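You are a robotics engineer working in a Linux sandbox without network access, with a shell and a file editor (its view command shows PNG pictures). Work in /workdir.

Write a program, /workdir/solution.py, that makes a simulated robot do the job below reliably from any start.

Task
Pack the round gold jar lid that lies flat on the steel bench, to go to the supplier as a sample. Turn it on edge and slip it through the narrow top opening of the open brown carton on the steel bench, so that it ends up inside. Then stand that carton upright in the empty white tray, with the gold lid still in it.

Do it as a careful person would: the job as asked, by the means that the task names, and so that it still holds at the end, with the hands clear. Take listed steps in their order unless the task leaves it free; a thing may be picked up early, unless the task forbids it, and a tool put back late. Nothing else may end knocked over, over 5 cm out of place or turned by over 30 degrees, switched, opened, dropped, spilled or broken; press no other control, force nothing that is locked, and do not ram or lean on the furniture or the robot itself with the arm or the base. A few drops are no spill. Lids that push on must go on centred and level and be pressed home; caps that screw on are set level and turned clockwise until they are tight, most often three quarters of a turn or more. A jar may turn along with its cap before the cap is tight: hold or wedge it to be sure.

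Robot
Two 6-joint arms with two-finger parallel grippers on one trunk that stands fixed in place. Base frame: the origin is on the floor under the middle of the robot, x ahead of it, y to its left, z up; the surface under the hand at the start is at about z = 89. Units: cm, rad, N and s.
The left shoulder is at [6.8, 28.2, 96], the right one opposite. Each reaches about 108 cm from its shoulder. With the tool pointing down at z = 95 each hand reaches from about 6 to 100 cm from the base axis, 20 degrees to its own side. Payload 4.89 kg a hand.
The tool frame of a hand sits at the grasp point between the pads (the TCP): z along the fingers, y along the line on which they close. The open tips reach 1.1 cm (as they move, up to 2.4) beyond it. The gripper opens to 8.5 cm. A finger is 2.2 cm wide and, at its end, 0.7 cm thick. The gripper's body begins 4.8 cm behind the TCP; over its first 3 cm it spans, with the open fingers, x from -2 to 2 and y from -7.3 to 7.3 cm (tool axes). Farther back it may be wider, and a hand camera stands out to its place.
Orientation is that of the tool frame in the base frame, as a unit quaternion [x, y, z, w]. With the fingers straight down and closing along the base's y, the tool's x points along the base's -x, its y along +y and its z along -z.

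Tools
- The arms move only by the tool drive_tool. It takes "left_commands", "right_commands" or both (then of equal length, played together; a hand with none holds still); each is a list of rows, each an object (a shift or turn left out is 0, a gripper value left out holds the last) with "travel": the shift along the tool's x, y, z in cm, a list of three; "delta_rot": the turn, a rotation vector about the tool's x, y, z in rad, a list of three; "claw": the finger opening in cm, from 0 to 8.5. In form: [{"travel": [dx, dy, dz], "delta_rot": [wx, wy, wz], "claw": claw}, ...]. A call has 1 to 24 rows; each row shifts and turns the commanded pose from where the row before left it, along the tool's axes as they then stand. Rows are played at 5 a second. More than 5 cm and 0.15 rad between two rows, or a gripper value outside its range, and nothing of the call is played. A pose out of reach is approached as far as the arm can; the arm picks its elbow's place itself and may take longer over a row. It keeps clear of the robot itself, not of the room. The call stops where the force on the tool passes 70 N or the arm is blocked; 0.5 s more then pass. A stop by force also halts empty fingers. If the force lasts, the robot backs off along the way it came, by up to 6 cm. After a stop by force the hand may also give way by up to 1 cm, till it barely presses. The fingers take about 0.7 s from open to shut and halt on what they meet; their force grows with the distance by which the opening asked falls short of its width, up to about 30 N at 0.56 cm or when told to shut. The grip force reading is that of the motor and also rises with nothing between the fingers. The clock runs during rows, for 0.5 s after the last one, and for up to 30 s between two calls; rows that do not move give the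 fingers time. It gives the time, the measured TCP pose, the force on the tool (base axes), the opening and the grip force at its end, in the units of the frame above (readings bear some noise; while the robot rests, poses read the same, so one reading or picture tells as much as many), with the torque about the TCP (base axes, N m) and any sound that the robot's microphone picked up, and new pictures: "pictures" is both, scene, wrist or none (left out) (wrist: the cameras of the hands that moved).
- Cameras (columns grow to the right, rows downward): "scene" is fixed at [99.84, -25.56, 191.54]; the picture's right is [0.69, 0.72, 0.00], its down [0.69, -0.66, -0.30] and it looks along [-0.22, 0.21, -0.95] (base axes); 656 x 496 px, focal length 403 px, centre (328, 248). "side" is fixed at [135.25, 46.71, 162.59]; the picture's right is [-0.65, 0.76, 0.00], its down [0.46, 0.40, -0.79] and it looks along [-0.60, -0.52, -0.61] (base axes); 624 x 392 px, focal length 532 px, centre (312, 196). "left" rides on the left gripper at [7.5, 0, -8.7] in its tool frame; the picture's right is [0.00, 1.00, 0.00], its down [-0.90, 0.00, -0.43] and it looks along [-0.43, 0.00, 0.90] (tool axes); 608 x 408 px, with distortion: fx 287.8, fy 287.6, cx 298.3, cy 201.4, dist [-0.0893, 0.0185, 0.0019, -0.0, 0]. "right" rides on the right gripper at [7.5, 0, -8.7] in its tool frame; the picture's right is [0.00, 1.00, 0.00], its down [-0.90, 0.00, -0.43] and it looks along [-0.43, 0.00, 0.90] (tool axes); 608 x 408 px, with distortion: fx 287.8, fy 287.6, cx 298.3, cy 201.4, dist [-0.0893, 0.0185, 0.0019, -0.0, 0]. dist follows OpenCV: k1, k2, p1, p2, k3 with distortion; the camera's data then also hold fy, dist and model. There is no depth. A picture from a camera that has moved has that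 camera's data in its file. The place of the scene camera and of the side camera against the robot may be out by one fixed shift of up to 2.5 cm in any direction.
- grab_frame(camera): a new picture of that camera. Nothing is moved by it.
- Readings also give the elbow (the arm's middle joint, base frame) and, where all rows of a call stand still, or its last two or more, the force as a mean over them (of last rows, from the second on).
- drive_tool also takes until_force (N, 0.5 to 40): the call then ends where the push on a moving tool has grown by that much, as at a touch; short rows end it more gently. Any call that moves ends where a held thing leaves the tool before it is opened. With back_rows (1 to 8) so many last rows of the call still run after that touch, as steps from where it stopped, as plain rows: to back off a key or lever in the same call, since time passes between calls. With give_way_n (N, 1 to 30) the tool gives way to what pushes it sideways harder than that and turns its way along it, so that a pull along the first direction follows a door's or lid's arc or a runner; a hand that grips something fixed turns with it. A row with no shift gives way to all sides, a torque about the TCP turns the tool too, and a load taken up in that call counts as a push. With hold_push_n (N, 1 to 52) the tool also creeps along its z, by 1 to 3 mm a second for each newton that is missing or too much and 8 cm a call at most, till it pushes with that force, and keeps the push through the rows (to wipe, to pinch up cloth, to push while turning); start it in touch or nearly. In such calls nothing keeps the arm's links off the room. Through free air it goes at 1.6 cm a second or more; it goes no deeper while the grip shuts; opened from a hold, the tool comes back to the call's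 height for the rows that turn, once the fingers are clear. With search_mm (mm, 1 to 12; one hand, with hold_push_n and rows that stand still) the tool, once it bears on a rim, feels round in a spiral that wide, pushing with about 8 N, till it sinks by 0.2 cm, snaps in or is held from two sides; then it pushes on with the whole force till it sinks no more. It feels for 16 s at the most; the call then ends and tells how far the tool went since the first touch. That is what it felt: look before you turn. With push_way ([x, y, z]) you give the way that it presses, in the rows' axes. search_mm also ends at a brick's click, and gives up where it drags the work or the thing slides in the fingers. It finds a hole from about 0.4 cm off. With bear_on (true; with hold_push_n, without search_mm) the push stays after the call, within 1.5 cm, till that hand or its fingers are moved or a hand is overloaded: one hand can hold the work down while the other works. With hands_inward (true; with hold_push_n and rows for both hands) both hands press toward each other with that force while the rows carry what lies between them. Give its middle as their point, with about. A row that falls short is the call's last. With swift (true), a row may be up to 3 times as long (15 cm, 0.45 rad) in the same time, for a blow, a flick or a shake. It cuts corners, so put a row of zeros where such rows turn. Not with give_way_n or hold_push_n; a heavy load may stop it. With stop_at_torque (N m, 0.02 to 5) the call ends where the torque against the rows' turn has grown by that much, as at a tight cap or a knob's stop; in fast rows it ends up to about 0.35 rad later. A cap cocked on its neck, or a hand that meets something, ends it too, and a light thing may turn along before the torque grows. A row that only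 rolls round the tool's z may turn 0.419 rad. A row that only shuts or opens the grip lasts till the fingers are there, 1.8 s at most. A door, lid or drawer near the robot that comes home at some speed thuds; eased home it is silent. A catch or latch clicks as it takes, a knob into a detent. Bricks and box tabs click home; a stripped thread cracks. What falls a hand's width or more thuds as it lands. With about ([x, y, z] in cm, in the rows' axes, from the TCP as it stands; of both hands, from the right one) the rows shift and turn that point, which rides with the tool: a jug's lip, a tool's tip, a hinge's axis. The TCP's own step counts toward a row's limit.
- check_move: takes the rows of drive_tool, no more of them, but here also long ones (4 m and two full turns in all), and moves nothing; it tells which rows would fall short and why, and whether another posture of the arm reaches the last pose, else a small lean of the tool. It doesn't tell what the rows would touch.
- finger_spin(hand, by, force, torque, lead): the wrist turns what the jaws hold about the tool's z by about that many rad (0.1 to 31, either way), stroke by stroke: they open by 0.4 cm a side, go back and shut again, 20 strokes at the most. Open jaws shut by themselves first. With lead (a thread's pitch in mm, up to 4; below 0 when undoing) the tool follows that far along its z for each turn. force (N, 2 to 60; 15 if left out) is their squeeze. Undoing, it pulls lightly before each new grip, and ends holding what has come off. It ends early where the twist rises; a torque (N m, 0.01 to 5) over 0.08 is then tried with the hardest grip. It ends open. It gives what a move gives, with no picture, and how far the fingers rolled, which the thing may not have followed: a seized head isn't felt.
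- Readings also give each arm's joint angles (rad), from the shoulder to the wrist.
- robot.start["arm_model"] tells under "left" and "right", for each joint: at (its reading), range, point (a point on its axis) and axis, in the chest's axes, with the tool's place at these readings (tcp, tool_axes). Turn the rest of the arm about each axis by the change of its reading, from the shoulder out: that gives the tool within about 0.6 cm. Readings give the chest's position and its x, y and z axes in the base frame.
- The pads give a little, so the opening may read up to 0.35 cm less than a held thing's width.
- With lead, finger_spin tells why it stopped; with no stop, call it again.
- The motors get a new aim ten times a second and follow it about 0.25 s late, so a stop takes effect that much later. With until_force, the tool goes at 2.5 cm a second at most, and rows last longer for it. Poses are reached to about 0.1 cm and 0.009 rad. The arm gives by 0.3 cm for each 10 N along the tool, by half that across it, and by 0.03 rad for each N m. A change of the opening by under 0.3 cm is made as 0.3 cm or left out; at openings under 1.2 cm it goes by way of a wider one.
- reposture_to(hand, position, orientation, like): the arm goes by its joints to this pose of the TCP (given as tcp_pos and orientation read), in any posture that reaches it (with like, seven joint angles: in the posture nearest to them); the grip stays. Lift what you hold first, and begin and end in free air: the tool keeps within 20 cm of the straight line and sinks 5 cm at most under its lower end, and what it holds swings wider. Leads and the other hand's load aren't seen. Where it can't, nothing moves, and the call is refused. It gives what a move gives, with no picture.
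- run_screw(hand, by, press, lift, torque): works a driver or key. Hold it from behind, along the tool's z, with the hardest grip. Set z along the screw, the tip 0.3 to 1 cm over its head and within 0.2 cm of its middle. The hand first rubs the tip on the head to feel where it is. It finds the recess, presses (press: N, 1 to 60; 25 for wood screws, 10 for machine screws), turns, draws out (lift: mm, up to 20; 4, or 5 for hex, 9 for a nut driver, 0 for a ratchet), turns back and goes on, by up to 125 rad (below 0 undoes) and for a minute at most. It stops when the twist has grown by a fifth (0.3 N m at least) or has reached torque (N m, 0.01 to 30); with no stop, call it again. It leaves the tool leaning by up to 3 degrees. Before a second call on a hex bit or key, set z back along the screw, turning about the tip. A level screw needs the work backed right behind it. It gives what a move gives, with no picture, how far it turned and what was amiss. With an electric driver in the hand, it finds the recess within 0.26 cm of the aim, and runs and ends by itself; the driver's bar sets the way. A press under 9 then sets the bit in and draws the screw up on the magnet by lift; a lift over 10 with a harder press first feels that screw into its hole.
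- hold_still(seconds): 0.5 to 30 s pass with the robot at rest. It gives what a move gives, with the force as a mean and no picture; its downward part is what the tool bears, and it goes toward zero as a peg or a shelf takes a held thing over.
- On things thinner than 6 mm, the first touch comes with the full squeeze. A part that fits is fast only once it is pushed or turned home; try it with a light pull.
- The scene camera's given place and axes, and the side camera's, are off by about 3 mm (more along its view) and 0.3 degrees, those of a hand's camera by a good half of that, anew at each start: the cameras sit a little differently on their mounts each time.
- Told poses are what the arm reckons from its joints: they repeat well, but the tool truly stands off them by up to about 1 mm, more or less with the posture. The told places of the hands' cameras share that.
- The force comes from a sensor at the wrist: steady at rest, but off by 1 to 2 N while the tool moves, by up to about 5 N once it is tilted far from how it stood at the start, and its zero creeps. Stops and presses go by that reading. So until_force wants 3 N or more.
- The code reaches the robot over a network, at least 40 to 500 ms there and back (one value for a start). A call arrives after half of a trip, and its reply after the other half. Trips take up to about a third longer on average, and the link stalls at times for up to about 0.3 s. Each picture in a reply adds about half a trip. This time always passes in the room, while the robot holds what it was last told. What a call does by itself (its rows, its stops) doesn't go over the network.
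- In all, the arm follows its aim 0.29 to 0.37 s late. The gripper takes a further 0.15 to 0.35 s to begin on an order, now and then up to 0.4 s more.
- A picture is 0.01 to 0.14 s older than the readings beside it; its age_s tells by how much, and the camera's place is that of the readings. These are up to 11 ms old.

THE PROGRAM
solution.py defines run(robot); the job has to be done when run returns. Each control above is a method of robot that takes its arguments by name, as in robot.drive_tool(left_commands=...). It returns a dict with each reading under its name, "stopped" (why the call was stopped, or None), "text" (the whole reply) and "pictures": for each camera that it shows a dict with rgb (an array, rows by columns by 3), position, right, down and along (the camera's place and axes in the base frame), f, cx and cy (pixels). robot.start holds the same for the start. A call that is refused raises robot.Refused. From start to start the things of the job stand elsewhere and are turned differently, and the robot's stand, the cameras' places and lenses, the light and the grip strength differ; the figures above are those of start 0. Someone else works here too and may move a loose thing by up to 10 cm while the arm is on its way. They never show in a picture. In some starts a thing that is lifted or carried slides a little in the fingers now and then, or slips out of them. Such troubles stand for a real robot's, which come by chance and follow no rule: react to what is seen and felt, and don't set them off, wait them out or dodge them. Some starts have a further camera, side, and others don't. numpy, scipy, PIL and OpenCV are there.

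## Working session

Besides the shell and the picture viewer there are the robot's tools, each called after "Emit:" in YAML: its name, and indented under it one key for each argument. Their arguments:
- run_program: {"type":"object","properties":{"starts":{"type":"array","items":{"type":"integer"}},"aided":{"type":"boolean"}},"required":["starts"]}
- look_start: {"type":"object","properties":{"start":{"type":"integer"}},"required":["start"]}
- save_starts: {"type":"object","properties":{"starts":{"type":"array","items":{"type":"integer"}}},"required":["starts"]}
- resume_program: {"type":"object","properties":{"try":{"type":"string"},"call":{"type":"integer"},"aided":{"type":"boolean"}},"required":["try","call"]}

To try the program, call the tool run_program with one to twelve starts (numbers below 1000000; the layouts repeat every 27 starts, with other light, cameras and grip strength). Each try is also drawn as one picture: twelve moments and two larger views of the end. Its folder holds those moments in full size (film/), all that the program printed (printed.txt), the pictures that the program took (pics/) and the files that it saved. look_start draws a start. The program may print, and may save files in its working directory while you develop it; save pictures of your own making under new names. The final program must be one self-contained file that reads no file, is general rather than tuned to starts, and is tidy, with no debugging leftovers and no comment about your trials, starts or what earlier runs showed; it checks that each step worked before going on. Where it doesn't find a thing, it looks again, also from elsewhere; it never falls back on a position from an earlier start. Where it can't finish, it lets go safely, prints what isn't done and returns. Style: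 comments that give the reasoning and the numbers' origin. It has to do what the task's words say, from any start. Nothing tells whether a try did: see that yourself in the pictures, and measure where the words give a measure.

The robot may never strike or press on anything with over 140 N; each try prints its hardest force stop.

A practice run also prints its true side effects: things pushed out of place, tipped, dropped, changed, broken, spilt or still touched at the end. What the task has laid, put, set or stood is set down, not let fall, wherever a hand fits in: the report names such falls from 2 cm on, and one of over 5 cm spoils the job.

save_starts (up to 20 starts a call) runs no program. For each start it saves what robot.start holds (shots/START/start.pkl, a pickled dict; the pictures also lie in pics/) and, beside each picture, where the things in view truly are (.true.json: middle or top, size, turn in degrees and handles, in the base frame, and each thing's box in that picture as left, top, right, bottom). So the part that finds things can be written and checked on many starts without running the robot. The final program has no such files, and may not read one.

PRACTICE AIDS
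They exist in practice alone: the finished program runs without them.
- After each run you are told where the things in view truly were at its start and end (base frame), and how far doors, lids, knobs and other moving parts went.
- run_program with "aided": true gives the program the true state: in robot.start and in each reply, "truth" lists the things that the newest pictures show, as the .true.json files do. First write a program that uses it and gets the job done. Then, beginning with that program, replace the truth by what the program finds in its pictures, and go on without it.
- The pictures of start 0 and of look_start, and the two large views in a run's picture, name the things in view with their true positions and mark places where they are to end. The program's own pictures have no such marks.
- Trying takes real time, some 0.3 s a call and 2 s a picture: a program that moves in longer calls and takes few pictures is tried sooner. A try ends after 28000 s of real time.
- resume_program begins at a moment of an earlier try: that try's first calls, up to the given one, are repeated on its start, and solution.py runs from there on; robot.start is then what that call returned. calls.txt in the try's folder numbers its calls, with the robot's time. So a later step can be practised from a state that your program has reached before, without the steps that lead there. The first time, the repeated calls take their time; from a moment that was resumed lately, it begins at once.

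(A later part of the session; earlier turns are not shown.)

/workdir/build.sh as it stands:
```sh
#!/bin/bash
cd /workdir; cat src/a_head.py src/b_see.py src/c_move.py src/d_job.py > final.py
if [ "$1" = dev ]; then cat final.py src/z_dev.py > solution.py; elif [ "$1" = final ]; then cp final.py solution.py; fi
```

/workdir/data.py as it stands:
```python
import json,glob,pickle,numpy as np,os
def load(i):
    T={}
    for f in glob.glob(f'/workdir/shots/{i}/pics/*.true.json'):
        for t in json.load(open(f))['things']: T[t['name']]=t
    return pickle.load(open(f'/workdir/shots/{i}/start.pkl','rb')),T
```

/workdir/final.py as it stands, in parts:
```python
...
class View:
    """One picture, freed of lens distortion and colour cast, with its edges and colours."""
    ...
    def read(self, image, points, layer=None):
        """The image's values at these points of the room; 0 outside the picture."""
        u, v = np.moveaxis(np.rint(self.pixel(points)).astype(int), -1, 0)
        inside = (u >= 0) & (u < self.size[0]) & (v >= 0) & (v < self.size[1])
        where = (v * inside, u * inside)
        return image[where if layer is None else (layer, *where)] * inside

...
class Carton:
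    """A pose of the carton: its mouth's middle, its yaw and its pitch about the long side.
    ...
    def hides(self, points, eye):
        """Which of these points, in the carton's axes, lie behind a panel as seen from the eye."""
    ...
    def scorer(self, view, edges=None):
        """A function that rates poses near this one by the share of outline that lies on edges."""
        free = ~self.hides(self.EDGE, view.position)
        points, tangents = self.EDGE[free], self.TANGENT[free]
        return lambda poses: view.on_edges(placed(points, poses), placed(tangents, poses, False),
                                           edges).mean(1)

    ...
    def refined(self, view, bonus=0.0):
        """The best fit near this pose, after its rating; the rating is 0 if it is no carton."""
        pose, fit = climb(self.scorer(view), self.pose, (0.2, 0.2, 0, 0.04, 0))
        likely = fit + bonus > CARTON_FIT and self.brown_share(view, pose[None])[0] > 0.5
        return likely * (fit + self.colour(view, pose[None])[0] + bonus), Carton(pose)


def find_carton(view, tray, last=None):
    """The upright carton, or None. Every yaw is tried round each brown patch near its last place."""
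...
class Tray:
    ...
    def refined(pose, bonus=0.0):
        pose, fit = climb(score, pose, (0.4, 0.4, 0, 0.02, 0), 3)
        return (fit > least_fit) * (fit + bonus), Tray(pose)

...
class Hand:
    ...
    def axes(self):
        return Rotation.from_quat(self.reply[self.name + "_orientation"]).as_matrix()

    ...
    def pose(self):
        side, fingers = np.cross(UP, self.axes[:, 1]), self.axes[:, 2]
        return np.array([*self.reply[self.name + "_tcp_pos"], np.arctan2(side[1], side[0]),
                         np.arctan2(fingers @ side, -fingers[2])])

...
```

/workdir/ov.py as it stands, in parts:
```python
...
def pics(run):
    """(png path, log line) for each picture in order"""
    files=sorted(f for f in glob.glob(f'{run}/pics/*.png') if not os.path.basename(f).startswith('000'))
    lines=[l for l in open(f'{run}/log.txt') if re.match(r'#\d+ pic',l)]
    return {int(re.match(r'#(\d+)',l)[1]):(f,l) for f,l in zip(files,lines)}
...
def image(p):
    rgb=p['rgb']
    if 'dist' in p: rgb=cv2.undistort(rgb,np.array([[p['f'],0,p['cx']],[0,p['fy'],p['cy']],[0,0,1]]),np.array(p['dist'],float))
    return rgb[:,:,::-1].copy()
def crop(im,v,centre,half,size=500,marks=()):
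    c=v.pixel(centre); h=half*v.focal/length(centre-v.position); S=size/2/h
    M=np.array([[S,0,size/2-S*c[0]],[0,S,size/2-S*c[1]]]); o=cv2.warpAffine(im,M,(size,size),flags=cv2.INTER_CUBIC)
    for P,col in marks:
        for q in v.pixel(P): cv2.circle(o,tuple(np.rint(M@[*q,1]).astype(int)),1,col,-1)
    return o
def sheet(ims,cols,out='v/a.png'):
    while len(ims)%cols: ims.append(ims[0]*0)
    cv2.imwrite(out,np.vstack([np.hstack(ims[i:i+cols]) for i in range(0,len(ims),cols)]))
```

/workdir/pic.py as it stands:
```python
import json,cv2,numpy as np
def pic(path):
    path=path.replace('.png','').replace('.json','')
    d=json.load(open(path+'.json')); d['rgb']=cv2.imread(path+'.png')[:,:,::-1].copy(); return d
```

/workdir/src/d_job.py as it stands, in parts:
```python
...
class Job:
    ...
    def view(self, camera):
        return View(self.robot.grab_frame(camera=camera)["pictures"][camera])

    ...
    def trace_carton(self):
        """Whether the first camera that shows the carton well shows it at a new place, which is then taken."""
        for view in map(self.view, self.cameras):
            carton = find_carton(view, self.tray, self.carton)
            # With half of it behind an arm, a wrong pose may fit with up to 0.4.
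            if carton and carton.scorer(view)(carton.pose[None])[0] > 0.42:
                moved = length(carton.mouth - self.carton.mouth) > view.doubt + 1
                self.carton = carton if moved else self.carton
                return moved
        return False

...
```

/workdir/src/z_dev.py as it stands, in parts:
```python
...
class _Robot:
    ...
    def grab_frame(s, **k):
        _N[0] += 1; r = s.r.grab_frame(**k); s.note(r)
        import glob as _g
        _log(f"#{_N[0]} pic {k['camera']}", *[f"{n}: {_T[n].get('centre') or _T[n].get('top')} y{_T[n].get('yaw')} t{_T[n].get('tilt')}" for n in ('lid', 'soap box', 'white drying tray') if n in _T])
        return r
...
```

```bash
cd /workdir && cat > t_fa.py <<'E'
from ov import *
from data import load
run='runs/022_start19'; P=pics(run); p=pic(P[33][0]); v=View(p)
t=load(19)[1]['soap box']; last=Carton([*t['centre'][:2],99,np.radians(t['yaw']),0]); print(last.pose)
c=find_carton(v,None,last); print(c.pose, c.scorer(v)(c.pose[None]))
r,l=last.refined(v,0.1); print(r,l.pose,l.scorer(v)(l.pose[None]))
im=image(p)
E=lambda c: c.EDGE[~c.hides(c.EDGE,v.position)]@c.axes.T+c.mouth
sheet([crop(im,v,last.mouth,16,500),crop(im,v,last.mouth,16,500,[(E(c),(0,0,255)),(E(l),(0,255,0))])],2)
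E
python3 t_fa.py
```

```text
[ 50.7        -15.4         99.           2.30383461   0.        ]
[ 48.00088552 -18.56998025  99.           5.53958653   0.        ] [0.45655107]
0.0 [ 50.525      -15.025       99.           2.41883461   0.        ] [0.38352254]
```

View /workdir/v/a.png

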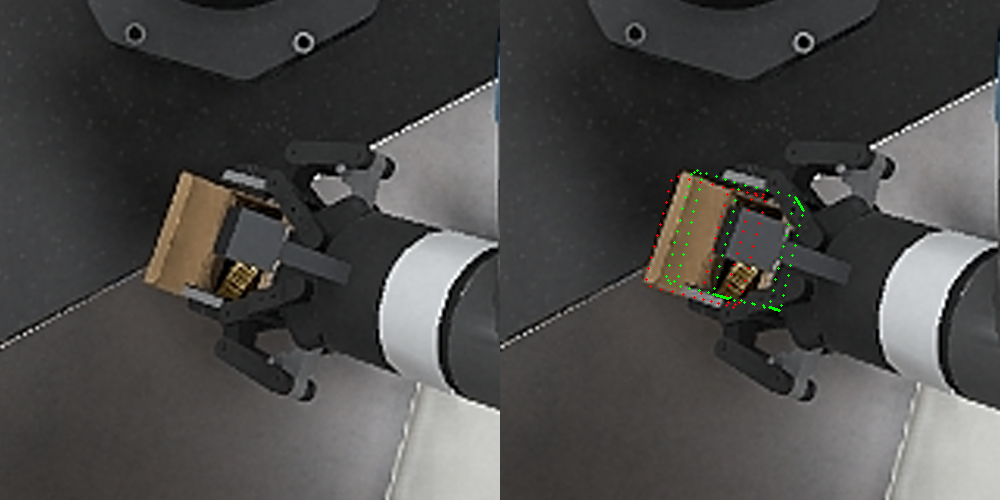

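```bash
cd /workdir && python3 - <<'E'
p='src/d_job.py'; s=open(p).read()
a="""            # With half of it behind an arm, a wrong pose may fit with up to 0.4.
            if carton and carton.scorer(view)(carton.pose[None])[0] > 0.42:"""
b="""            # With half of it behind an arm, a wrong pose may fit nearly as well as the 0.5 of a plain view.
            if carton and carton.scorer(view)(carton.pose[None])[0] > 0.48:"""
assert a in s; open(p,'w').write(s.replace(a,b))
E
./build.sh final && cmp final.py solution.py && wc -l solution.py && awk '{ if (length($0)>116) print FILENAME": "FNR }' solution.py; python3 -m pyflakes solution.py 2>&1 | head; python3 -c "import solution"; md5sum solution.py
```

```text
1395 solution.py
python3.13: No module named pyflakes
da9e17d03a233b9e2aa973617876aaaf  solution.py
```

Emit:
run_program:
  starts: [360,361,362,363,364,365,366,367,368,369,370,371]

```text
start 360: the program ran to its end; ended at 352 s after 184 calls; force stops 0; side effects: none; picture: runs/026_start360/film.png
truly, at the start (base frame, cm): lid middle [72.8, 25.0, 89.7], turned -90.0 degrees; box top [71.2, -5.6, 89.4], turned 134.0 degrees; soap box middle [71.2, -5.6, 94.0], turned 134.0 degrees; white drying tray top [100.4, -31.2, 89.4], turned 0.0 degrees; batch card middle [64.0, -31.0, 89.0], turned -87.0 degrees; soap box flap middle [68.7, -8.0, 100.7], turned to 135.0 degrees (shut 0.0, open 135.0)
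truly, at the end (base frame, cm): lid middle [93.1, -31.4, 92.2], turned -128.0 degrees; box top [94.0, -31.3, 89.8], turned -125.0 degrees; soap box middle [94.0, -31.3, 94.4], turned -125.0 degrees; white drying tray top [100.4, -31.2, 89.4], turned 0.0 degrees; batch card middle [64.0, -31.0, 89.0], turned -87.0 degrees
truly, parts that move: soap box flap turns from 0 (shut) to 135 (open) degrees: 135 at the start, 135 to 135 on the way, 135 at the end; soap cutter handle turns from 0 (shut) to 74 (open) degrees: 74 at the start, 74 to 74 on the way, 74 at the end; sixth wire peg turns from 0 (shut) to 360 (open) degrees: 0 at the start, 0 to 0 on the way, 0 at the end
Setback: the lid is not between the fingers
Setback: the lid is not between the fingers
Setback: the lid is not between the fingers
Setback: the lid is not between the fingers
Done: the lid is in the carton, which stands in the tray.

start 361: the program ran to its end; ended at 172 s after 89 calls; force stops 0; side effects: none; picture: runs/026_start361/film.png
truly, at the start (base frame, cm): lid middle [78.7, 20.0, 89.7], turned -90.0 degrees; box top [56.9, 5.7, 89.4], turned 122.0 degrees; soap box middle [56.9, 5.7, 94.0], turned 122.0 degrees; white drying tray top [99.6, -20.9, 89.4], turned -9.0 degrees; soap box flap middle [53.9, 3.9, 100.7], turned to 135.0 degrees (shut 0.0, open 135.0); batch card middle [69.0, -36.0, 89.0], turned -87.0 degrees
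truly, at the end (base frame, cm): lid middle [92.6, -19.5, 92.2], turned -126.0 degrees; soap box middle [92.6, -20.4, 94.4], turned -119.0 degrees; white drying tray top [99.6, -20.9, 89.4], turned -9.0 degrees; batch card middle [69.0, -36.0, 89.0], turned -87.0 degrees
truly, parts that move: soap box flap turns from 0 (shut) to 135 (open) degrees: 135 at the start, 135 to 135 on the way, 135 at the end; eleventh wire peg turns from 0 (shut) to 360 (open) degrees: -0 at the start, -0 to -0 on the way, -0 at the end; soap cutter handle turns from 0 (shut) to 74 (open) degrees: 74 at the start, 74 to 74 on the way, 74 at the end; ninth wire peg turns from 0 (shut) to 360 (open) degrees: 0 at the start, 0 to 0 on the way, 0 at the end; eighth wire peg turns from 0 (shut) to 360 (open) degrees: -0 at the start, -0 to -0 on the way, -0 at the end; sixth wire peg turns from 0 (shut) to 360 (open) degrees: 0 at the start, 0 to 0 on the way, 0 at the end; fifth wire peg turns from 0 (shut) to 360 (open) degrees: 0 at the start, 0 to 0 on the way, 0 at the end
Setback: the lid is not between the fingers
Done: the lid is in the carton, which stands in the tray.

start 362: the program ran to its end; ended at 129 s after 59 calls; force stops 0; side effects: none; picture: runs/026_start362/film.png
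truly, at the start (base frame, cm): lid middle [75.0, 18.6, 89.7], turned -90.0 degrees; box top [77.2, -0.4, 89.4], turned -5.0 degrees; soap box middle [77.2, -0.4, 94.0], turned -5.0 degrees; white drying tray top [95.2, -42.0, 89.4], turned 8.0 degrees; soap box flap middle [77.5, 3.0, 100.7], turned to 135.0 degrees (shut 0.0, open 135.0); batch card middle [69.0, -41.0, 89.0], turned -87.0 degrees
truly, at the end (base frame, cm): lid middle [92.5, -42.2, 92.2], turned 159.0 degrees; box top [91.9, -42.7, 89.8], turned -25.0 degrees; soap box middle [91.9, -42.7, 94.4], turned -25.0 degrees; white drying tray top [95.2, -42.0, 89.4], turned 8.0 degrees; batch card middle [69.0, -41.0, 89.0], turned -87.0 degrees
truly, parts that move: soap box flap turns from 0 (shut) to 135 (open) degrees: 135 at the start, 135 to 135 on the way, 135 at the end; soap cutter handle turns from 0 (shut) to 74 (open) degrees: 74 at the start, 74 to 74 on the way, 74 at the end; eleventh wire peg turns from 0 (shut) to 360 (open) degrees: -0 at the start, -0 to -0 on the way, -0 at the end; tenth wire peg turns from 0 (shut) to 360 (open) degrees: -0 at the start, -0 to -0 on the way, -0 at the end; ninth wire peg turns from 0 (shut) to 360 (open) degrees: 0 at the start, 0 to 0 on the way, 0 at the end; eighth wire peg turns from 0 (shut) to 360 (open) degrees: -0 at the start, -0 to -0 on the way, -0 at the end; seventh wire peg turns from 0 (shut) to 360 (open) degrees: -0 at the start, -0 to -0 on the way, -0 at the end; sixth wire peg turns from 0 (shut) to 360 (open) degrees: 0 at the start, 0 to 0 on the way, 0 at the end
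Done: the lid is in the carton, which stands in the tray.

start 363: the program ran to its end; ended at 120 s after 58 calls; force stops 0; side effects: none; picture: runs/026_start363/film.png
truly, at the start (base frame, cm): lid middle [75.0, 20.4, 89.7], turned -90.0 degrees; box top [58.4, -14.9, 89.4], turned 87.0 degrees; soap box middle [58.4, -14.9, 94.0], turned 87.0 degrees; white drying tray top [82.4, -4.5, 89.4], turned 12.0 degrees; soap box flap middle [54.9, -14.7, 100.7], turned to 135.0 degrees (shut 0.0, open 135.0); batch card middle [69.0, -41.0, 89.0], turned -87.0 degrees; drying tray middle [82.4, -4.5, 90.1], turned 12.0 degrees
truly, at the end (base frame, cm): lid middle [79.8, -5.9, 92.1], turned 86.0 degrees; box top [79.7, -5.5, 89.8], turned 87.0 degrees; soap box middle [79.7, -5.5, 94.4], turned 87.0 degrees; white drying tray top [82.4, -4.5, 89.4], turned 12.0 degrees; batch card middle [69.0, -41.0, 89.0], turned -87.0 degrees
truly, parts that move: soap box flap turns from 0 (shut) to 135 (open) degrees: 135 at the start, 135 to 135 on the way, 135 at the end; soap cutter handle turns from 0 (shut) to 74 (open) degrees: 74 at the start, 74 to 74 on the way, 74 at the end; eleventh wire peg turns from 0 (shut) to 360 (open) degrees: -0 at the start, -0 to -0 on the way, -0 at the end; tenth wire peg turns from 0 (shut) to 360 (open) degrees: -0 at the start, -0 to -0 on the way, -0 at the end; ninth wire peg turns from 0 (shut) to 360 (open) degrees: 0 at the start, 0 to 0 on the way, 0 at the end; eighth wire peg turns from 0 (shut) to 360 (open) degrees: -0 at the start, -0 to -0 on the way, -0 at the end
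Done: the lid is in the carton, which stands in the tray.

start 364: the program ran to its end; ended at 99 s after 58 calls; force stops 0; side effects: none; picture: runs/026_start364/film.png
truly, at the start (base frame, cm): lid middle [70.0, 26.4, 89.7], turned -90.0 degrees; box top [54.5, 22.3, 89.4], turned -40.0 degrees; soap box middle [54.5, 22.3, 94.0], turned -40.0 degrees; white drying tray top [88.2, -29.7, 89.4], turned -6.0 degrees; soap box flap middle [56.7, 25.0, 100.7], turned to 135.0 degrees (shut 0.0, open 135.0); batch card middle [64.0, -36.0, 89.0], turned -87.0 degrees
truly, at the end (base frame, cm): lid middle [83.9, -29.9, 92.2], turned -39.0 degrees; box top [84.9, -29.8, 89.8], turned -39.0 degrees; soap box middle [84.9, -29.8, 94.4], turned -39.0 degrees; white drying tray top [88.2, -29.7, 89.4], turned -6.0 degrees; batch card middle [64.0, -36.0, 89.0], turned -87.0 degrees
truly, parts that move: soap box flap turns from 0 (shut) to 135 (open) degrees: 135 at the start, 135 to 135 on the way, 135 at the end; soap cutter handle turns from 0 (shut) to 74 (open) degrees: 74 at the start, 74 to 74 on the way, 74 at the end; eleventh wire peg turns from 0 (shut) to 360 (open) degrees: -0 at the start, -0 to -0 on the way, -0 at the end; tenth wire peg turns from 0 (shut) to 360 (open) degrees: -0 at the start, -0 to -0 on the way, -0 at the end; ninth wire peg turns from 0 (shut) to 360 (open) degrees: 0 at the start, 0 to 0 on the way, 0 at the end
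Done: the lid is in the carton, which stands in the tray.

start 365: the program ran to its end; ended at 111 s after 56 calls; force stops 0; side effects: none; picture: runs/026_start365/film.png
truly, at the start (base frame, cm): lid middle [67.9, 20.0, 89.7], turned -90.0 degrees; box top [48.9, 19.3, 89.4], turned 109.0 degrees; soap box middle [48.9, 19.3, 94.0], turned 109.0 degrees; white drying tray top [68.3, -9.3, 89.4], turned -129.0 degrees; soap box flap middle [45.6, 18.2, 100.7], turned to 135.0 degrees (shut 0.0, open 135.0); drying tray middle [68.3, -9.3, 90.1], turned -129.0 degrees; batch card middle [59.0, -36.0, 89.0], turned -87.0 degrees
truly, at the end (base frame, cm): lid middle [70.1, -8.3, 92.2], turned 108.0 degrees; box top [70.6, -7.0, 89.8], turned 108.0 degrees; soap box middle [70.6, -7.0, 94.4], turned 108.0 degrees; white drying tray top [68.3, -9.3, 89.4], turned -129.0 degrees; batch card middle [59.0, -36.0, 89.0], turned -87.0 degrees; soap cutter handle middle [91.4, 50.0, 104.9], turned to 74.0 degrees (shut 0.0, open 74.0)
truly, parts that move: soap box flap turns from 0 (shut) to 135 (open) degrees: 135 at the start, 135 to 135 on the way, 135 at the end; soap cutter handle turns from 0 (shut) to 74 (open) degrees: 74 at the start, 74 to 74 on the way, 74 at the end; eleventh wire peg turns from 0 (shut) to 360 (open) degrees: -0 at the start, -0 to -0 on the way, -0 at the end; tenth wire peg turns from 0 (shut) to 360 (open) degrees: -0 at the start, -0 to -0 on the way, -0 at the end; ninth wire peg turns from 0 (shut) to 360 (open) degrees: 0 at the start, 0 to 0 on the way, 0 at the end; eighth wire peg turns from 0 (shut) to 360 (open) degrees: -0 at the start, -0 to -0 on the way, -0 at the end; sixth wire peg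 turns from 0 (shut) to 360 (open) degrees: 0 at the start, 0 to 0 on the way, 0 at the end; fifth wire peg turns from 0 (shut) to 360 (open) degrees: 0 at the start, 0 to 0 on the way, 0 at the end
Done: the lid is in the carton, which stands in the tray.

start 366: the program ran to its end; ended at 690 s after 414 calls; force stops 0; side effects: mica/cap on the floor; picture: runs/026_start366/film.png
truly, at the start (base frame, cm): lid middle [73.0, 20.0, 89.7], turned -90.0 degrees; box top [74.3, 3.0, 89.4], turned -98.0 degrees; soap box middle [74.3, 3.0, 94.0], turned -98.0 degrees; white drying tray top [86.3, -24.8, 89.4], turned 68.0 degrees; batch card middle [64.0, -36.0, 89.0], turned -87.0 degrees; soap box flap middle [77.7, 2.5, 100.7], turned to 135.0 degrees (shut 0.0, open 135.0); soap cutter handle middle [96.5, 50.0, 104.9], turned to 74.0 degrees (shut 0.0, open 74.0); eleventh wire peg middle [104.1, 35.1, 113.8], turned to -0.0 degrees (shut 0.0, open 360.0); ninth wire peg middle [104.1, 40.9, 113.8], turned to 0.0 degrees (shut 0.0, open 360.0); drying tray middle [86.3, -24.8, 90.1], turned 68.0 degrees
truly, at the end (base frame, cm): box top [74.7, -1.0, 89.4], turned -97.0 degrees; soap box middle [74.7, -1.0, 94.0], turned -97.0 degrees; white drying tray top [86.3, -24.8, 89.4], turned 68.0 degrees; batch card middle [64.0, -36.0, 89.0], turned -87.0 degrees
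truly, parts that move: soap box flap turns from 0 (shut) to 135 (open) degrees: 135 at the start, 135 to 135 on the way, 135 at the end; soap cutter handle turns from 0 (shut) to 74 (open) degrees: 74 at the start, 74 to 74 on the way, 74 at the end; eleventh wire peg turns from 0 (shut) to 360 (open) degrees: -0 at the start, -0 to -0 on the way, -0 at the end; ninth wire peg turns from 0 (shut) to 360 (open) degrees: 0 at the start, 0 to 0 on the way, 0 at the end; sixth wire peg turns from 0 (shut) to 360 (open) degrees: 0 at the start, 0 to 0 on the way, 0 at the end; fifth wire peg turns from 0 (shut) to 360 (open) degrees: 0 at the start, 0 to 0 on the way, 0 at the end; tenth wire peg turns from 0 (shut) to 360 (open) degrees: -0 at the start, -0 to -0 on the way, -0 at the end
Setback: the lid is not between the fingers
Setback: the lid is not to be seen
Setback: the lid is not to be seen
Setback: the lid is not to be seen
Setback: the lid is not to be seen
Setback: the lid is not to be seen
Setback: the lid is not to be seen
Setback: the lid is not to be seen
Setback: the lid is not to be seen
Setback: the lid is not to be seen
Setback: the lid is not to be seen
Setback: the lid is not to be seen
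Setback: the lid is not to be seen
Setback: the lid is not to be seen
Not done: the lid is not in the carton, and the carton does not stand in the tray.

start 367: the program ran to its end; ended at 116 s after 58 calls; force stops 0; side effects: none; picture: runs/026_start367/film.png
truly, at the start (base frame, cm): lid middle [65.0, 26.4, 89.7], turned -90.0 degrees; box top [46.9, 30.0, 89.4], turned 125.0 degrees; soap box middle [46.9, 30.0, 94.0], turned 125.0 degrees; white drying tray top [84.7, -30.5, 89.4], turned 48.0 degrees; soap box flap middle [44.0, 28.0, 100.7], turned to 135.0 degrees (shut 0.0, open 135.0); soap cutter handle middle [91.4, 50.0, 104.9], turned to 74.0 degrees (shut 0.0, open 74.0); batch card middle [59.0, -36.0, 89.0], turned -87.0 degrees; eighth wire peg middle [99.1, 43.7, 113.8], turned to -0.0 degrees (shut 0.0, open 360.0); ninth wire peg middle [99.1, 40.9, 113.8], turned to 0.0 degrees (shut 0.0, open 360.0); sixth wire peg middle [99.1, 49.5, 113.8], turned to 0.0 degrees (shut 0.0, open 360.0); tenth wire peg middle [99.1, 38.0, 113.8], turned to -0.0 degrees (shut 0.0, open 360.0); fifth wire peg middle [99.1, 52.3, 113.8], turned to 0.0 degrees (shut 0.0, open 360.0); eleventh wire peg middle [99.1, 35.2, 113.8], turned to -0.0 degrees (shut 0.0, open 360.0); third wire peg middle [99.1, 58.0, 113.8], turned to -0.0 degrees (shut 0.0, open 360.0); second wire peg middle [99.1, 60.9, 113.8], turned to -0.0 degrees (shut 0.0, open 360.0); first wire peg middle [99.1, 63.7, 113.8], turned to 0.0 degrees (shut 0.0, open 360.0)
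truly, at the end (base frame, cm): lid middle [86.5, -29.4, 92.2], turned -57.0 degrees; box top [86.7, -28.3, 89.8], turned 124.0 degrees; soap box middle [86.7, -28.3, 94.4], turned 124.0 degrees; white drying tray top [84.7, -30.5, 89.4], turned 48.0 degrees; batch card middle [59.0, -36.0, 89.0], turned -87.0 degrees; soap box flap middle [83.9, -30.2, 101.1], turned to 135.0 degrees (shut 0.0, open 135.0); soap cutter handle middle [91.4, 50.0, 104.9], turned to 74.0 degrees (shut 0.0, open 74.0)
truly, parts that move: soap box flap turns from 0 (shut) to 135 (open) degrees: 135 at the start, 135 to 135 on the way, 135 at the end; soap cutter handle turns from 0 (shut) to 74 (open) degrees: 74 at the start, 74 to 74 on the way, 74 at the end; eighth wire peg turns from 0 (shut) to 360 (open) degrees: -0 at the start, -0 to -0 on the way, -0 at the end; ninth wire peg turns from 0 (shut) to 360 (open) degrees: 0 at the start, 0 to 0 on the way, 0 at the end; sixth wire peg turns from 0 (shut) to 360 (open) degrees: 0 at the start, 0 to 0 on the way, 0 at the end; tenth wire peg turns from 0 (shut) to 360 (open) degrees: -0 at the start, -0 to -0 on the way, -0 at the end; fifth wire peg turns from 0 (shut) to 360 (open) degrees: 0 at the start, 0 to 0 on the way, 0 at the end; eleventh wire peg turns from 0 (shut) to 360 (open) degrees: -0 at the start, -0 to -0 on the way, -0 at the end
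Done: the lid is in the carton, which stands in the tray.

start 368: the program ran to its end; ended at 99 s after 59 calls; force stops 0; side effects: none; picture: runs/026_start368/film.png
truly, at the start (base frame, cm): lid middle [65.0, 32.1, 89.7], turned -90.0 degrees; box top [63.5, 14.5, 89.4], turned 124.0 degrees; soap box middle [63.5, 14.5, 94.0], turned 124.0 degrees; white drying tray top [75.4, -11.9, 89.4], turned -89.0 degrees; soap box flap middle [60.6, 12.6, 100.7], turned to 135.0 degrees (shut 0.0, open 135.0); batch card middle [59.0, -31.0, 89.0], turned -87.0 degrees; drying tray middle [75.4, -11.9, 90.1], turned -89.0 degrees
truly, at the end (base frame, cm): lid middle [75.6, -9.8, 92.1], turned 163.0 degrees; box top [75.1, -8.7, 89.8], turned 163.0 degrees; soap box middle [75.1, -8.7, 94.4], turned 163.0 degrees; white drying tray top [75.4, -11.9, 89.4], turned -90.0 degrees; batch card middle [59.0, -31.0, 89.0], turned -87.0 degrees
truly, parts that move: soap box flap turns from 0 (shut) to 135 (open) degrees: 135 at the start, 135 to 135 on the way, 135 at the end; soap cutter handle turns from 0 (shut) to 74 (open) degrees: 74 at the start, 74 to 74 on the way, 74 at the end; eleventh wire peg turns from 0 (shut) to 360 (open) degrees: -0 at the start, -0 to -0 on the way, -0 at the end; tenth wire peg turns from 0 (shut) to 360 (open) degrees: -0 at the start, -0 to -0 on the way, -0 at the end; ninth wire peg turns from 0 (shut) to 360 (open) degrees: 0 at the start, 0 to 0 on the way, 0 at the end; eighth wire peg turns from 0 (shut) to 360 (open) degrees: -0 at the start, -0 to -0 on the way, -0 at the end; sixth wire peg turns from 0 (shut) to 360 (open) degrees: 0 at the start, 0 to 0 on the way, 0 at the end; fifth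 wire peg turns from 0 (shut) to 360 (open) degrees: 0 at the start, 0 to 0 on the way, 0 at the end
Done: the lid is in the carton, which stands in the tray.

start 369: the program ran to its end; ended at 118 s after 61 calls; force stops 0; side effects: none; picture: runs/026_start369/film.png
truly, at the start (base frame, cm): lid middle [70.0, 25.2, 89.7], turned -90.0 degrees; box top [56.3, 32.2, 89.4], turned -7.0 degrees; soap box middle [56.3, 32.2, 94.0], turned -7.0 degrees; white drying tray top [88.3, -20.1, 89.4], turned 42.0 degrees; soap box flap middle [56.7, 35.6, 100.7], turned to 135.0 degrees (shut 0.0, open 135.0); batch card middle [64.0, -36.0, 89.0], turned -87.0 degrees
truly, at the end (base frame, cm): lid middle [88.7, -20.3, 92.2], turned 173.0 degrees; box top [88.2, -20.0, 89.8], turned -7.0 degrees; soap box middle [88.2, -20.0, 94.4], turned -7.0 degrees; white drying tray top [88.3, -20.1, 89.4], turned 42.0 degrees; batch card middle [64.0, -36.0, 89.0], turned -87.0 degrees
truly, parts that move: soap box flap turns from 0 (shut) to 135 (open) degrees: 135 at the start, 135 to 135 on the way, 135 at the end; soap cutter handle turns from 0 (shut) to 74 (open) degrees: 74 at the start, 74 to 74 on the way, 74 at the end; fourth wire peg turns from 0 (shut) to 360 (open) degrees: -0 at the start, -0 to -0 on the way, -0 at the end
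Done: the lid is in the carton, which stands in the tray.

start 370: the program ran to its end; ended at 98 s after 57 calls; force stops 0; side effects: none; picture: runs/026_start370/film.png
truly, at the start (base frame, cm): lid middle [70.0, 18.5, 89.7], turned -90.0 degrees; box top [50.7, -15.4, 89.4], turned 132.0 degrees; soap box middle [50.7, -15.4, 94.0], turned 132.0 degrees; white drying tray top [77.3, -6.9, 89.4], turned -44.0 degrees; soap box flap middle [48.1, -17.7, 100.7], turned to 135.0 degrees (shut 0.0, open 135.0); batch card middle [64.0, -41.0, 89.0], turned -87.0 degrees
truly, at the end (base frame, cm): lid middle [74.9, -5.1, 92.2], turned 70.0 degrees; box top [75.0, -4.7, 89.8], turned 132.0 degrees; soap box middle [75.0, -4.7, 94.4], turned 132.0 degrees; white drying tray top [77.3, -6.9, 89.4], turned -44.0 degrees; batch card middle [64.0, -41.0, 89.0], turned -87.0 degrees
truly, parts that move: soap box flap turns from 0 (shut) to 135 (open) degrees: 135 at the start, 135 to 135 on the way, 135 at the end; soap cutter handle turns from 0 (shut) to 74 (open) degrees: 74 at the start, 74 to 74 on the way, 74 at the end; eleventh wire peg turns from 0 (shut) to 360 (open) degrees: -0 at the start, -0 to -0 on the way, -0 at the end; tenth wire peg turns from 0 (shut) to 360 (open) degrees: -0 at the start, -0 to -0 on the way, -0 at the end; ninth wire peg turns from 0 (shut) to 360 (open) degrees: 0 at the start, 0 to 0 on the way, 0 at the end; eighth wire peg turns from 0 (shut) to 360 (open) degrees: -0 at the start, -0 to -0 on the way, -0 at the end
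Done: the lid is in the carton, which stands in the tray.

start 371: the program ran to its end; ended at 108 s after 60 calls; force stops 0; side effects: none; picture: runs/026_start371/film.png
truly, at the start (base frame, cm): lid middle [70.0, 29.6, 89.7], turned -90.0 degrees; box top [52.9, -0.7, 89.4], turned -157.0 degrees; soap box middle [52.9, -0.7, 94.0], turned -157.0 degrees; white drying tray top [87.6, -21.8, 89.4], turned 52.0 degrees; soap box flap middle [54.3, -3.9, 100.7], turned to 135.0 degrees (shut 0.0, open 135.0); batch card middle [64.0, -31.0, 89.0], turned -87.0 degrees; drying tray middle [87.6, -21.8, 90.1], turned 52.0 degrees
truly, at the end (base frame, cm): lid middle [85.6, -25.1, 92.2], turned -158.0 degrees; soap box middle [85.4, -24.3, 94.4], turned -158.0 degrees; white drying tray top [87.6, -21.8, 89.4], turned 52.0 degrees; batch card middle [64.0, -31.0, 89.0], turned -87.0 degrees
truly, parts that move: soap box flap turns from 0 (shut) to 135 (open) degrees: 135 at the start, 135 to 135 on the way, 135 at the end; soap cutter handle turns from 0 (shut) to 74 (open) degrees: 74 at the start, 74 to 74 on the way, 74 at the end; eleventh wire peg turns from 0 (shut) to 360 (open) degrees: -0 at the start, -0 to -0 on the way, -0 at the end; sixth wire peg turns from 0 (shut) to 360 (open) degrees: 0 at the start, 0 to 0 on the way, 0 at the end; fifth wire peg turns from 0 (shut) to 360 (open) degrees: 0 at the start, 0 to 0 on the way, 0 at the end; fourth wire peg turns from 0 (shut) to 360 (open) degrees: -0 at the start, -0 to -0 on the way, -0 at the end
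Done: the lid is in the carton, which stands in the tray.
```

View /workdir/runs/026_start366/film.png

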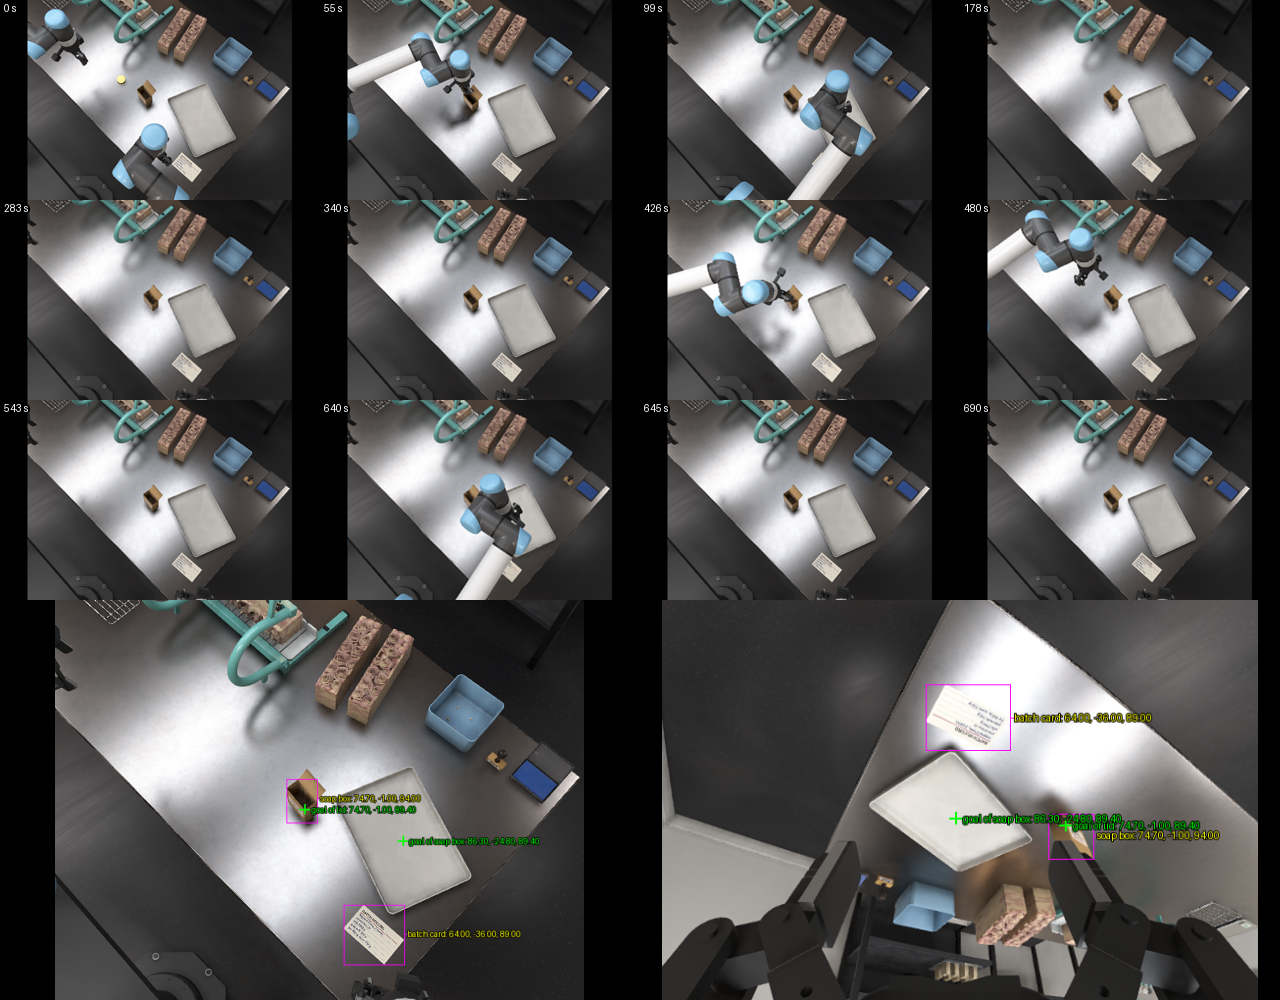

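```bash
cd /workdir && head -70 runs/026_start366/calls.txt | cut -c1-220; ls runs/026_start366 runs/026_start366/pics | head -60
```

```text
1 1.8 s drive_tool
2 3.7 s drive_tool
3 3.8 s grab_frame
4 4.2 s grab_frame
5 4.4 s grab_frame
6 4.6 s grab_frame
7 11.6 s drive_tool
8 11.7 s grab_frame
9 18.8 s drive_tool
10 23.1 s drive_tool
11 23.2 s grab_frame
12 24.8 s drive_tool
13 24.9 s grab_frame
14 25.1 s grab_frame
15 25.7 s grab_frame
16 27.7 s drive_tool
17 29.8 s drive_tool
18 30.8 s drive_tool
19 33.8 s drive_tool
20 39.3 s drive_tool
21 41.6 s drive_tool
22 43.1 s drive_tool
23 45.1 s drive_tool
24 45.1 s grab_frame
25 46.3 s drive_tool
26 46.4 s grab_frame
27 49.4 s drive_tool
28 50.8 s drive_tool
29 55.3 s drive_tool
30 55.4 s grab_frame
31 58.9 s drive_tool
32 59.0 s grab_frame
33 59.2 s grab_frame
34 59.4 s grab_frame
35 59.7 s grab_frame
36 66.2 s drive_tool
37 66.2 s grab_frame
38 70.3 s drive_tool
39 70.4 s grab_frame
40 70.7 s grab_frame
41 70.9 s grab_frame
42 71.1 s grab_frame
43 75.3 s drive_tool
44 75.4 s grab_frame
45 77.9 s drive_tool
46 78.0 s grab_frame
47 81.4 s drive_tool
48 83.6 s drive_tool
49 83.7 s grab_frame
50 86.1 s drive_tool
51 88.9 s drive_tool
52 89.0 s grab_frame
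53 91.8 s drive_tool
54 91.8 s grab_frame
55 96.3 s drive_tool
56 98.5 s drive_tool
57 98.5 s grab_frame
58 98.8 s grab_frame
59 101.5 s drive_tool
60 101.6 s grab_frame
61 101.8 s grab_frame
62 102.1 s grab_frame
63 102.3 s grab_frame
64 109.7 s drive_tool
65 109.8 s grab_frame
66 114.9 s drive_tool
67 114.9 s grab_frame
68 115.2 s grab_frame
69 115.4 s grab_frame
70 115.6 s grab_frame
runs/026_start366:
calls.txt
film
film.png
pics
printed.txt
solution.py

runs/026_start366/pics:
000_left.json
000_left.png
000_right.json
000_right.png
000_scene.json
000_scene.png
000_side.json
000_side.png
003_scene.json
003_scene.png
004_right.json
004_right.png
005_left.json
005_left.png
006_side.json
006_side.png
009_left.json
009_left.png
013_left.json
013_left.png
016_left.json
016_left.png
017_scene.json
017_scene.png
018_scene.json
018_scene.png
030_left.json
030_left.png
032_scene.json
032_scene.png
037_scene.json
037_scene.png
039_scene.json
039_scene.png
040_right.json
040_right.png
041_left.json
041_left.png
042_side.json
042_side.png
045_left.json
045_left.png
047_scene.json
047_scene.png
048_right.json
048_right.png
049_left.json
049_left.png
050_side.json
050_side.png
052_left.json
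```

```bash
cd /workdir && ls runs/026_start366/film && python3 - <<'E'
import cv2,numpy as np,json
r='runs/026_start366/pics/'
fs=['018_scene','032_scene','037_scene']
ims=[cv2.resize(cv2.imread(r+f+'.png')[100:300,150:400],None,fx=2.4,fy=2.4,interpolation=cv2.INTER_CUBIC) for f in fs]
f=sorted(__import__('glob').glob('runs/026_start366/film/*'))
im=cv2.imread(f[1]); print(im.shape); ims.insert(2,cv2.resize(im[100:300,150:400],None,fx=2.4,fy=2.4,interpolation=cv2.INTER_CUBIC))
cv2.imwrite('v/a.png',np.vstack([np.hstack(ims[:2]),np.hstack(ims[2:])]))
for f in ['030_left']: print(json.load(open(r+f+'.json')))
E
```

```text
00_0s.png
01_55s.png
02_99s.png
03_178s.png
04_283s.png
05_340s.png
06_426s.png
07_480s.png
08_543s.png
09_640s.png
10_645s.png
11_690s.png
(400, 640, 3)
{'position': [69.04, 13.05, 100.35], 'right': [-0.8653, 0.5013, 0.0026], 'down': [0.4547, 0.7827, 0.425], 'along': [0.211, 0.3689, -0.9052], 'f': 287.8, 'cx': 298.3, 'cy': 201.4, 'fy': 287.6, 'dist': [-0.0893, 0.0185, 0.0019, -0.0, 0], 'model': 'radial', 'age_s': 0.073}
```

View /workdir/v/a.png

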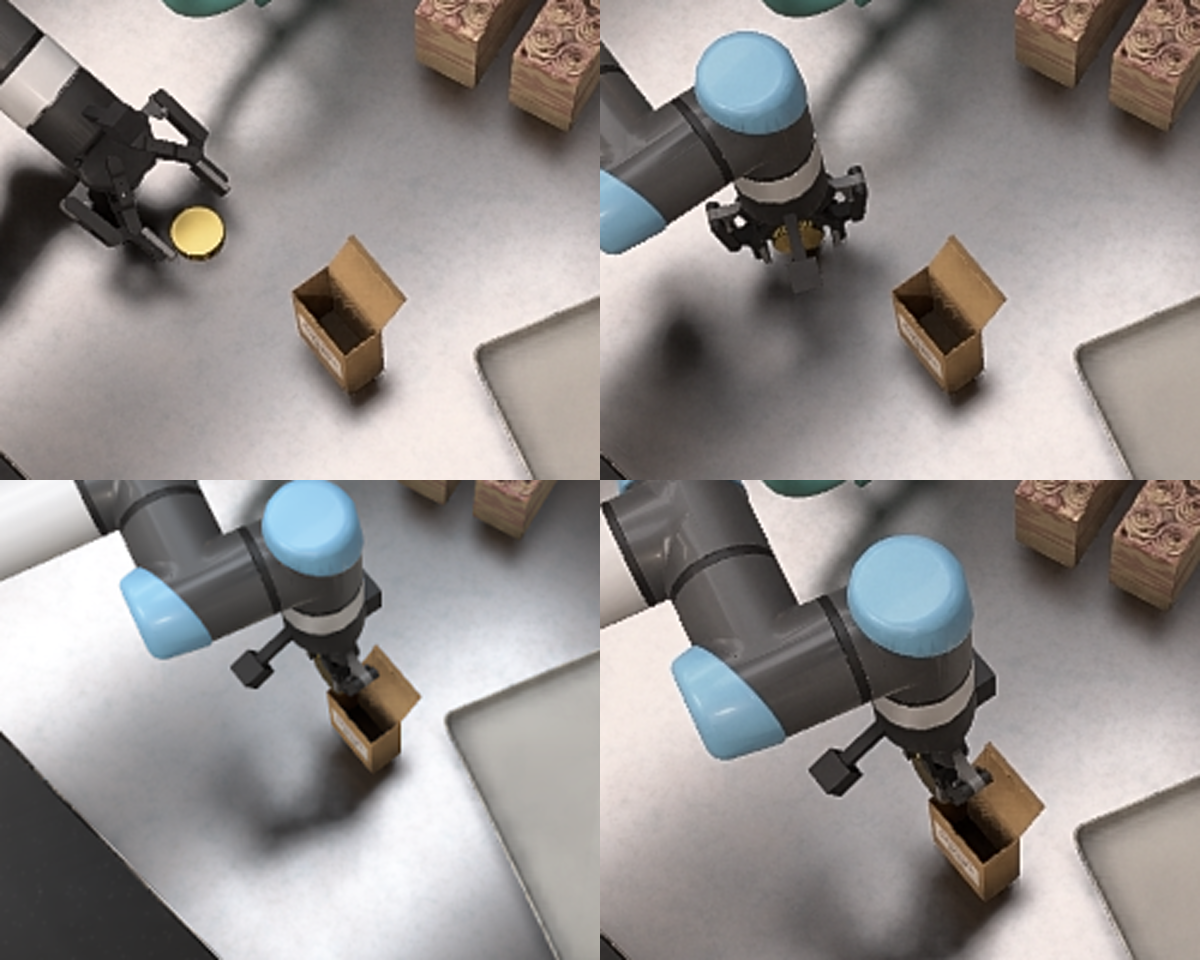

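```bash
cd /workdir && python3 - <<'E'
import cv2,numpy as np,json
r='runs/026_start366/pics/'
ims=[cv2.imread(r+f+'.png') for f in ['030_left','041_left','045_left']]
ims.append(cv2.resize(cv2.imread(r+'037_scene.png')[180:260,240:359],(608,408),interpolation=cv2.INTER_CUBIC))
cv2.imwrite('v/a.png',np.vstack([np.hstack(ims[:2]),np.hstack(ims[2:])]))
E
```

```text
(no output)
```

View /workdir/v/a.png

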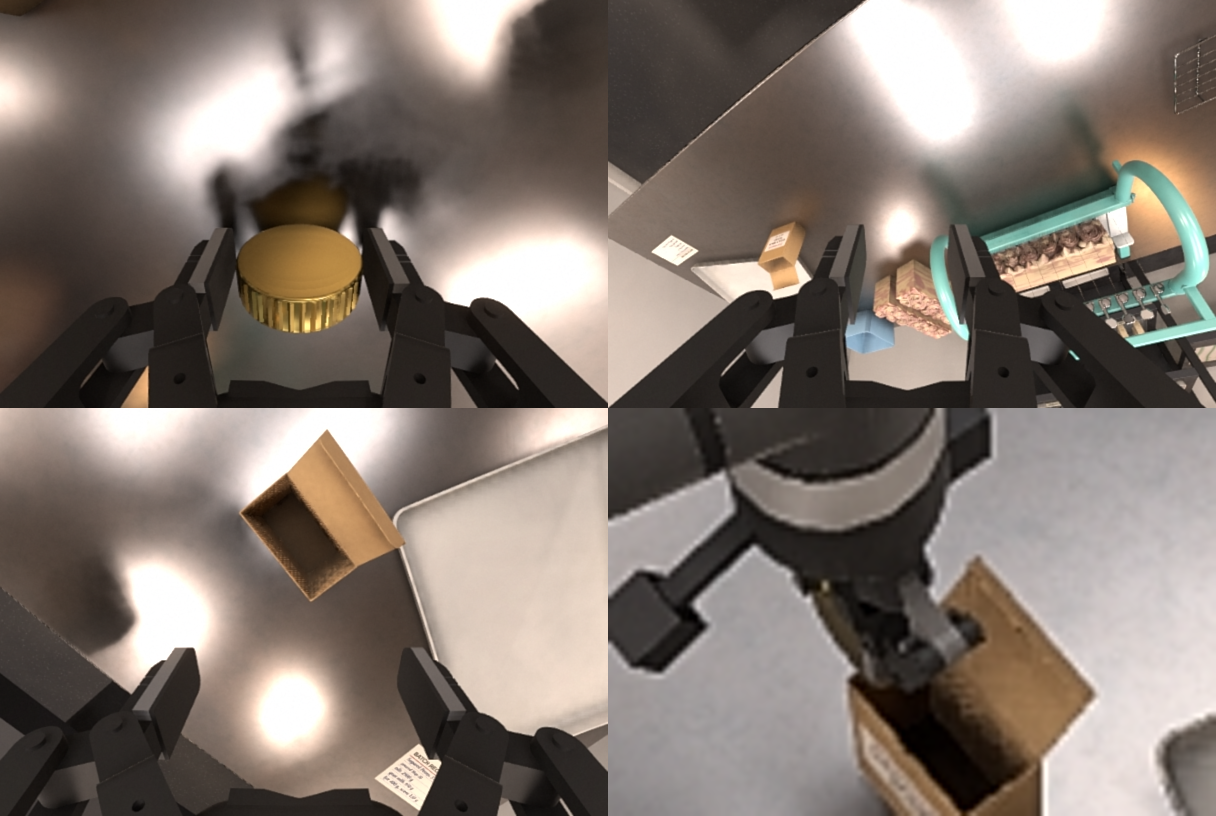

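```bash
cd /workdir && cat src/z_dev.py | head -80; cat > solution.py <<'E'
def run(robot):
    print(robot.start["text"])
    for c in ("left","side","scene"):
        r=robot.grab_frame(camera=c)
        print([ (t.get('name'),t.get('middle') or t.get('centre')) for t in r.get("truth",[]) if 'lid' in str(t.get('name')) or 'box' in str(t.get('name'))] )
E
```

```text
# ================= development logging only
import time as _time
_LOG = open('log.txt', 'w'); _T = {}; _N = [0]
def _log(*a): print(*a, file=_LOG, flush=True)
def _r(v, n=2): return np.round(np.asarray(v, float), n).tolist()
class _Robot:
    def __init__(s, r):
        s.r = r; s.start = dict(r.start); s.Refused = r.Refused; s.note(r.start)
        if 'scene' not in (s.start.get('pictures') or {}): s.start['pictures'] = dict(scene=0, left=0, right=0)
    def note(s, reply):
        if reply.get('truth') is not None:
            _T.clear(); _T.update({t['name']: t for t in reply['truth']})
    def drive_tool(s, **k):
        _N[0] += 1; r = s.r.drive_tool(**k); h = 'left' if 'left_commands' in k else 'right'
        _log(f"#{_N[0]} t{r['time']} {h} n{len(k[h+'_commands'])} p{r[h+'_tcp_pos']} o{r[h+'_opening']} g{r[h+'_grasp_force']} F{r[h+'_wrist_force']} q3 {r[h+'_joint angles'][3]} q6 {r[h+'_joint angles'][6]}", r.get('heard') or '', r['stopped'] or '', 'SHORT: ' + r['text'][:300] if 'short' in r['text'] or 'out of reach' in r['text'] else '')
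        return r
    def grab_frame(s, **k):
        _N[0] += 1; r = s.r.grab_frame(**k); s.note(r)
        import glob as _g
        _log(f"#{_N[0]} pic {k['camera']}", *[f"{n}: {_T[n].get('centre') or _T[n].get('top')} y{_T[n].get('yaw')} t{_T[n].get('tilt')}" for n in ('lid', 'soap box', 'white drying tray') if n in _T])
        return r
    def __getattr__(s, n): return getattr(s.r, n)
def _wrap(name, show):
    f = globals()[name]
    def g(*a, **k):
        t = _time.process_time(); r = f(*a, **k); _log('   ', name, None if r is None else show(r, a), f'{_time.process_time()-t:.1f}s'); return r
    globals()[name] = g
def _err(p, n, key='centre'): return 'err %s' % _r(np.array(p[:2]) - _T[n][key][:2]) if n in _T else ''
_wrap('find_lid', lambda r, a: f"{_r(r)} {_err(r, 'lid')}")
_wrap('find_carton', lambda c, a: f"{_r(c.pose[:3])} y{np.degrees(wrapped(c.pose[3])):.0f} f{c.scorer(a[0])(c.pose[None])[0]:.2f} gold {c.gold_at_mouth(a[0])[0]:.1f} {_err(c.mouth, 'soap box')}")
_wrap('find_tray', lambda c, a: f"{_r(c.pose[:3])} y{np.degrees(wrapped(c.pose[3])):.0f} {_err(c.middle, 'white drying tray', 'top')}")
_wrap('find_cutter', lambda c, a: _r(c.pose))
_wrap('find_lid_on_edge', lambda r, a: f"{_r(r)} shift {(r - a[1]) @ heading(a[2]):.2f} true {_r((np.array(_T['lid']['centre']) - a[1]) @ np.array([heading(a[2]), heading(a[2] + np.pi / 2), UP]).T) if 'lid' in _T else ''}")
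_wrap('find_standing_lid', lambda r, a: f'{_r(r[0])} y{np.degrees(r[1]):.0f}')
_wrap('find_held_lid', lambda r, a: f'{_r(r[0])} up {np.degrees(r[1]):.0f}')
_go = Job.begin
def _go2(s, plans, opening, purpose):
    _log('>>', purpose, len(plans), plans and (plans[0].hand.name, *[f'{k} {_r(x, 1 if k != "pitch" else 2)}' for k, x in vars(plans[0]).items() if k not in ('hand', 'start', 'cost', 'way')])); return _go(s, plans, opening, purpose)
Job.begin = _go2
_si = Setback.__init__
def _si2(s, m): _log('!! SETBACK', m); Exception.__init__(s, m)
Setback.__init__ = _si2
_run = run
def run(robot):
    _run(_Robot(robot))
```

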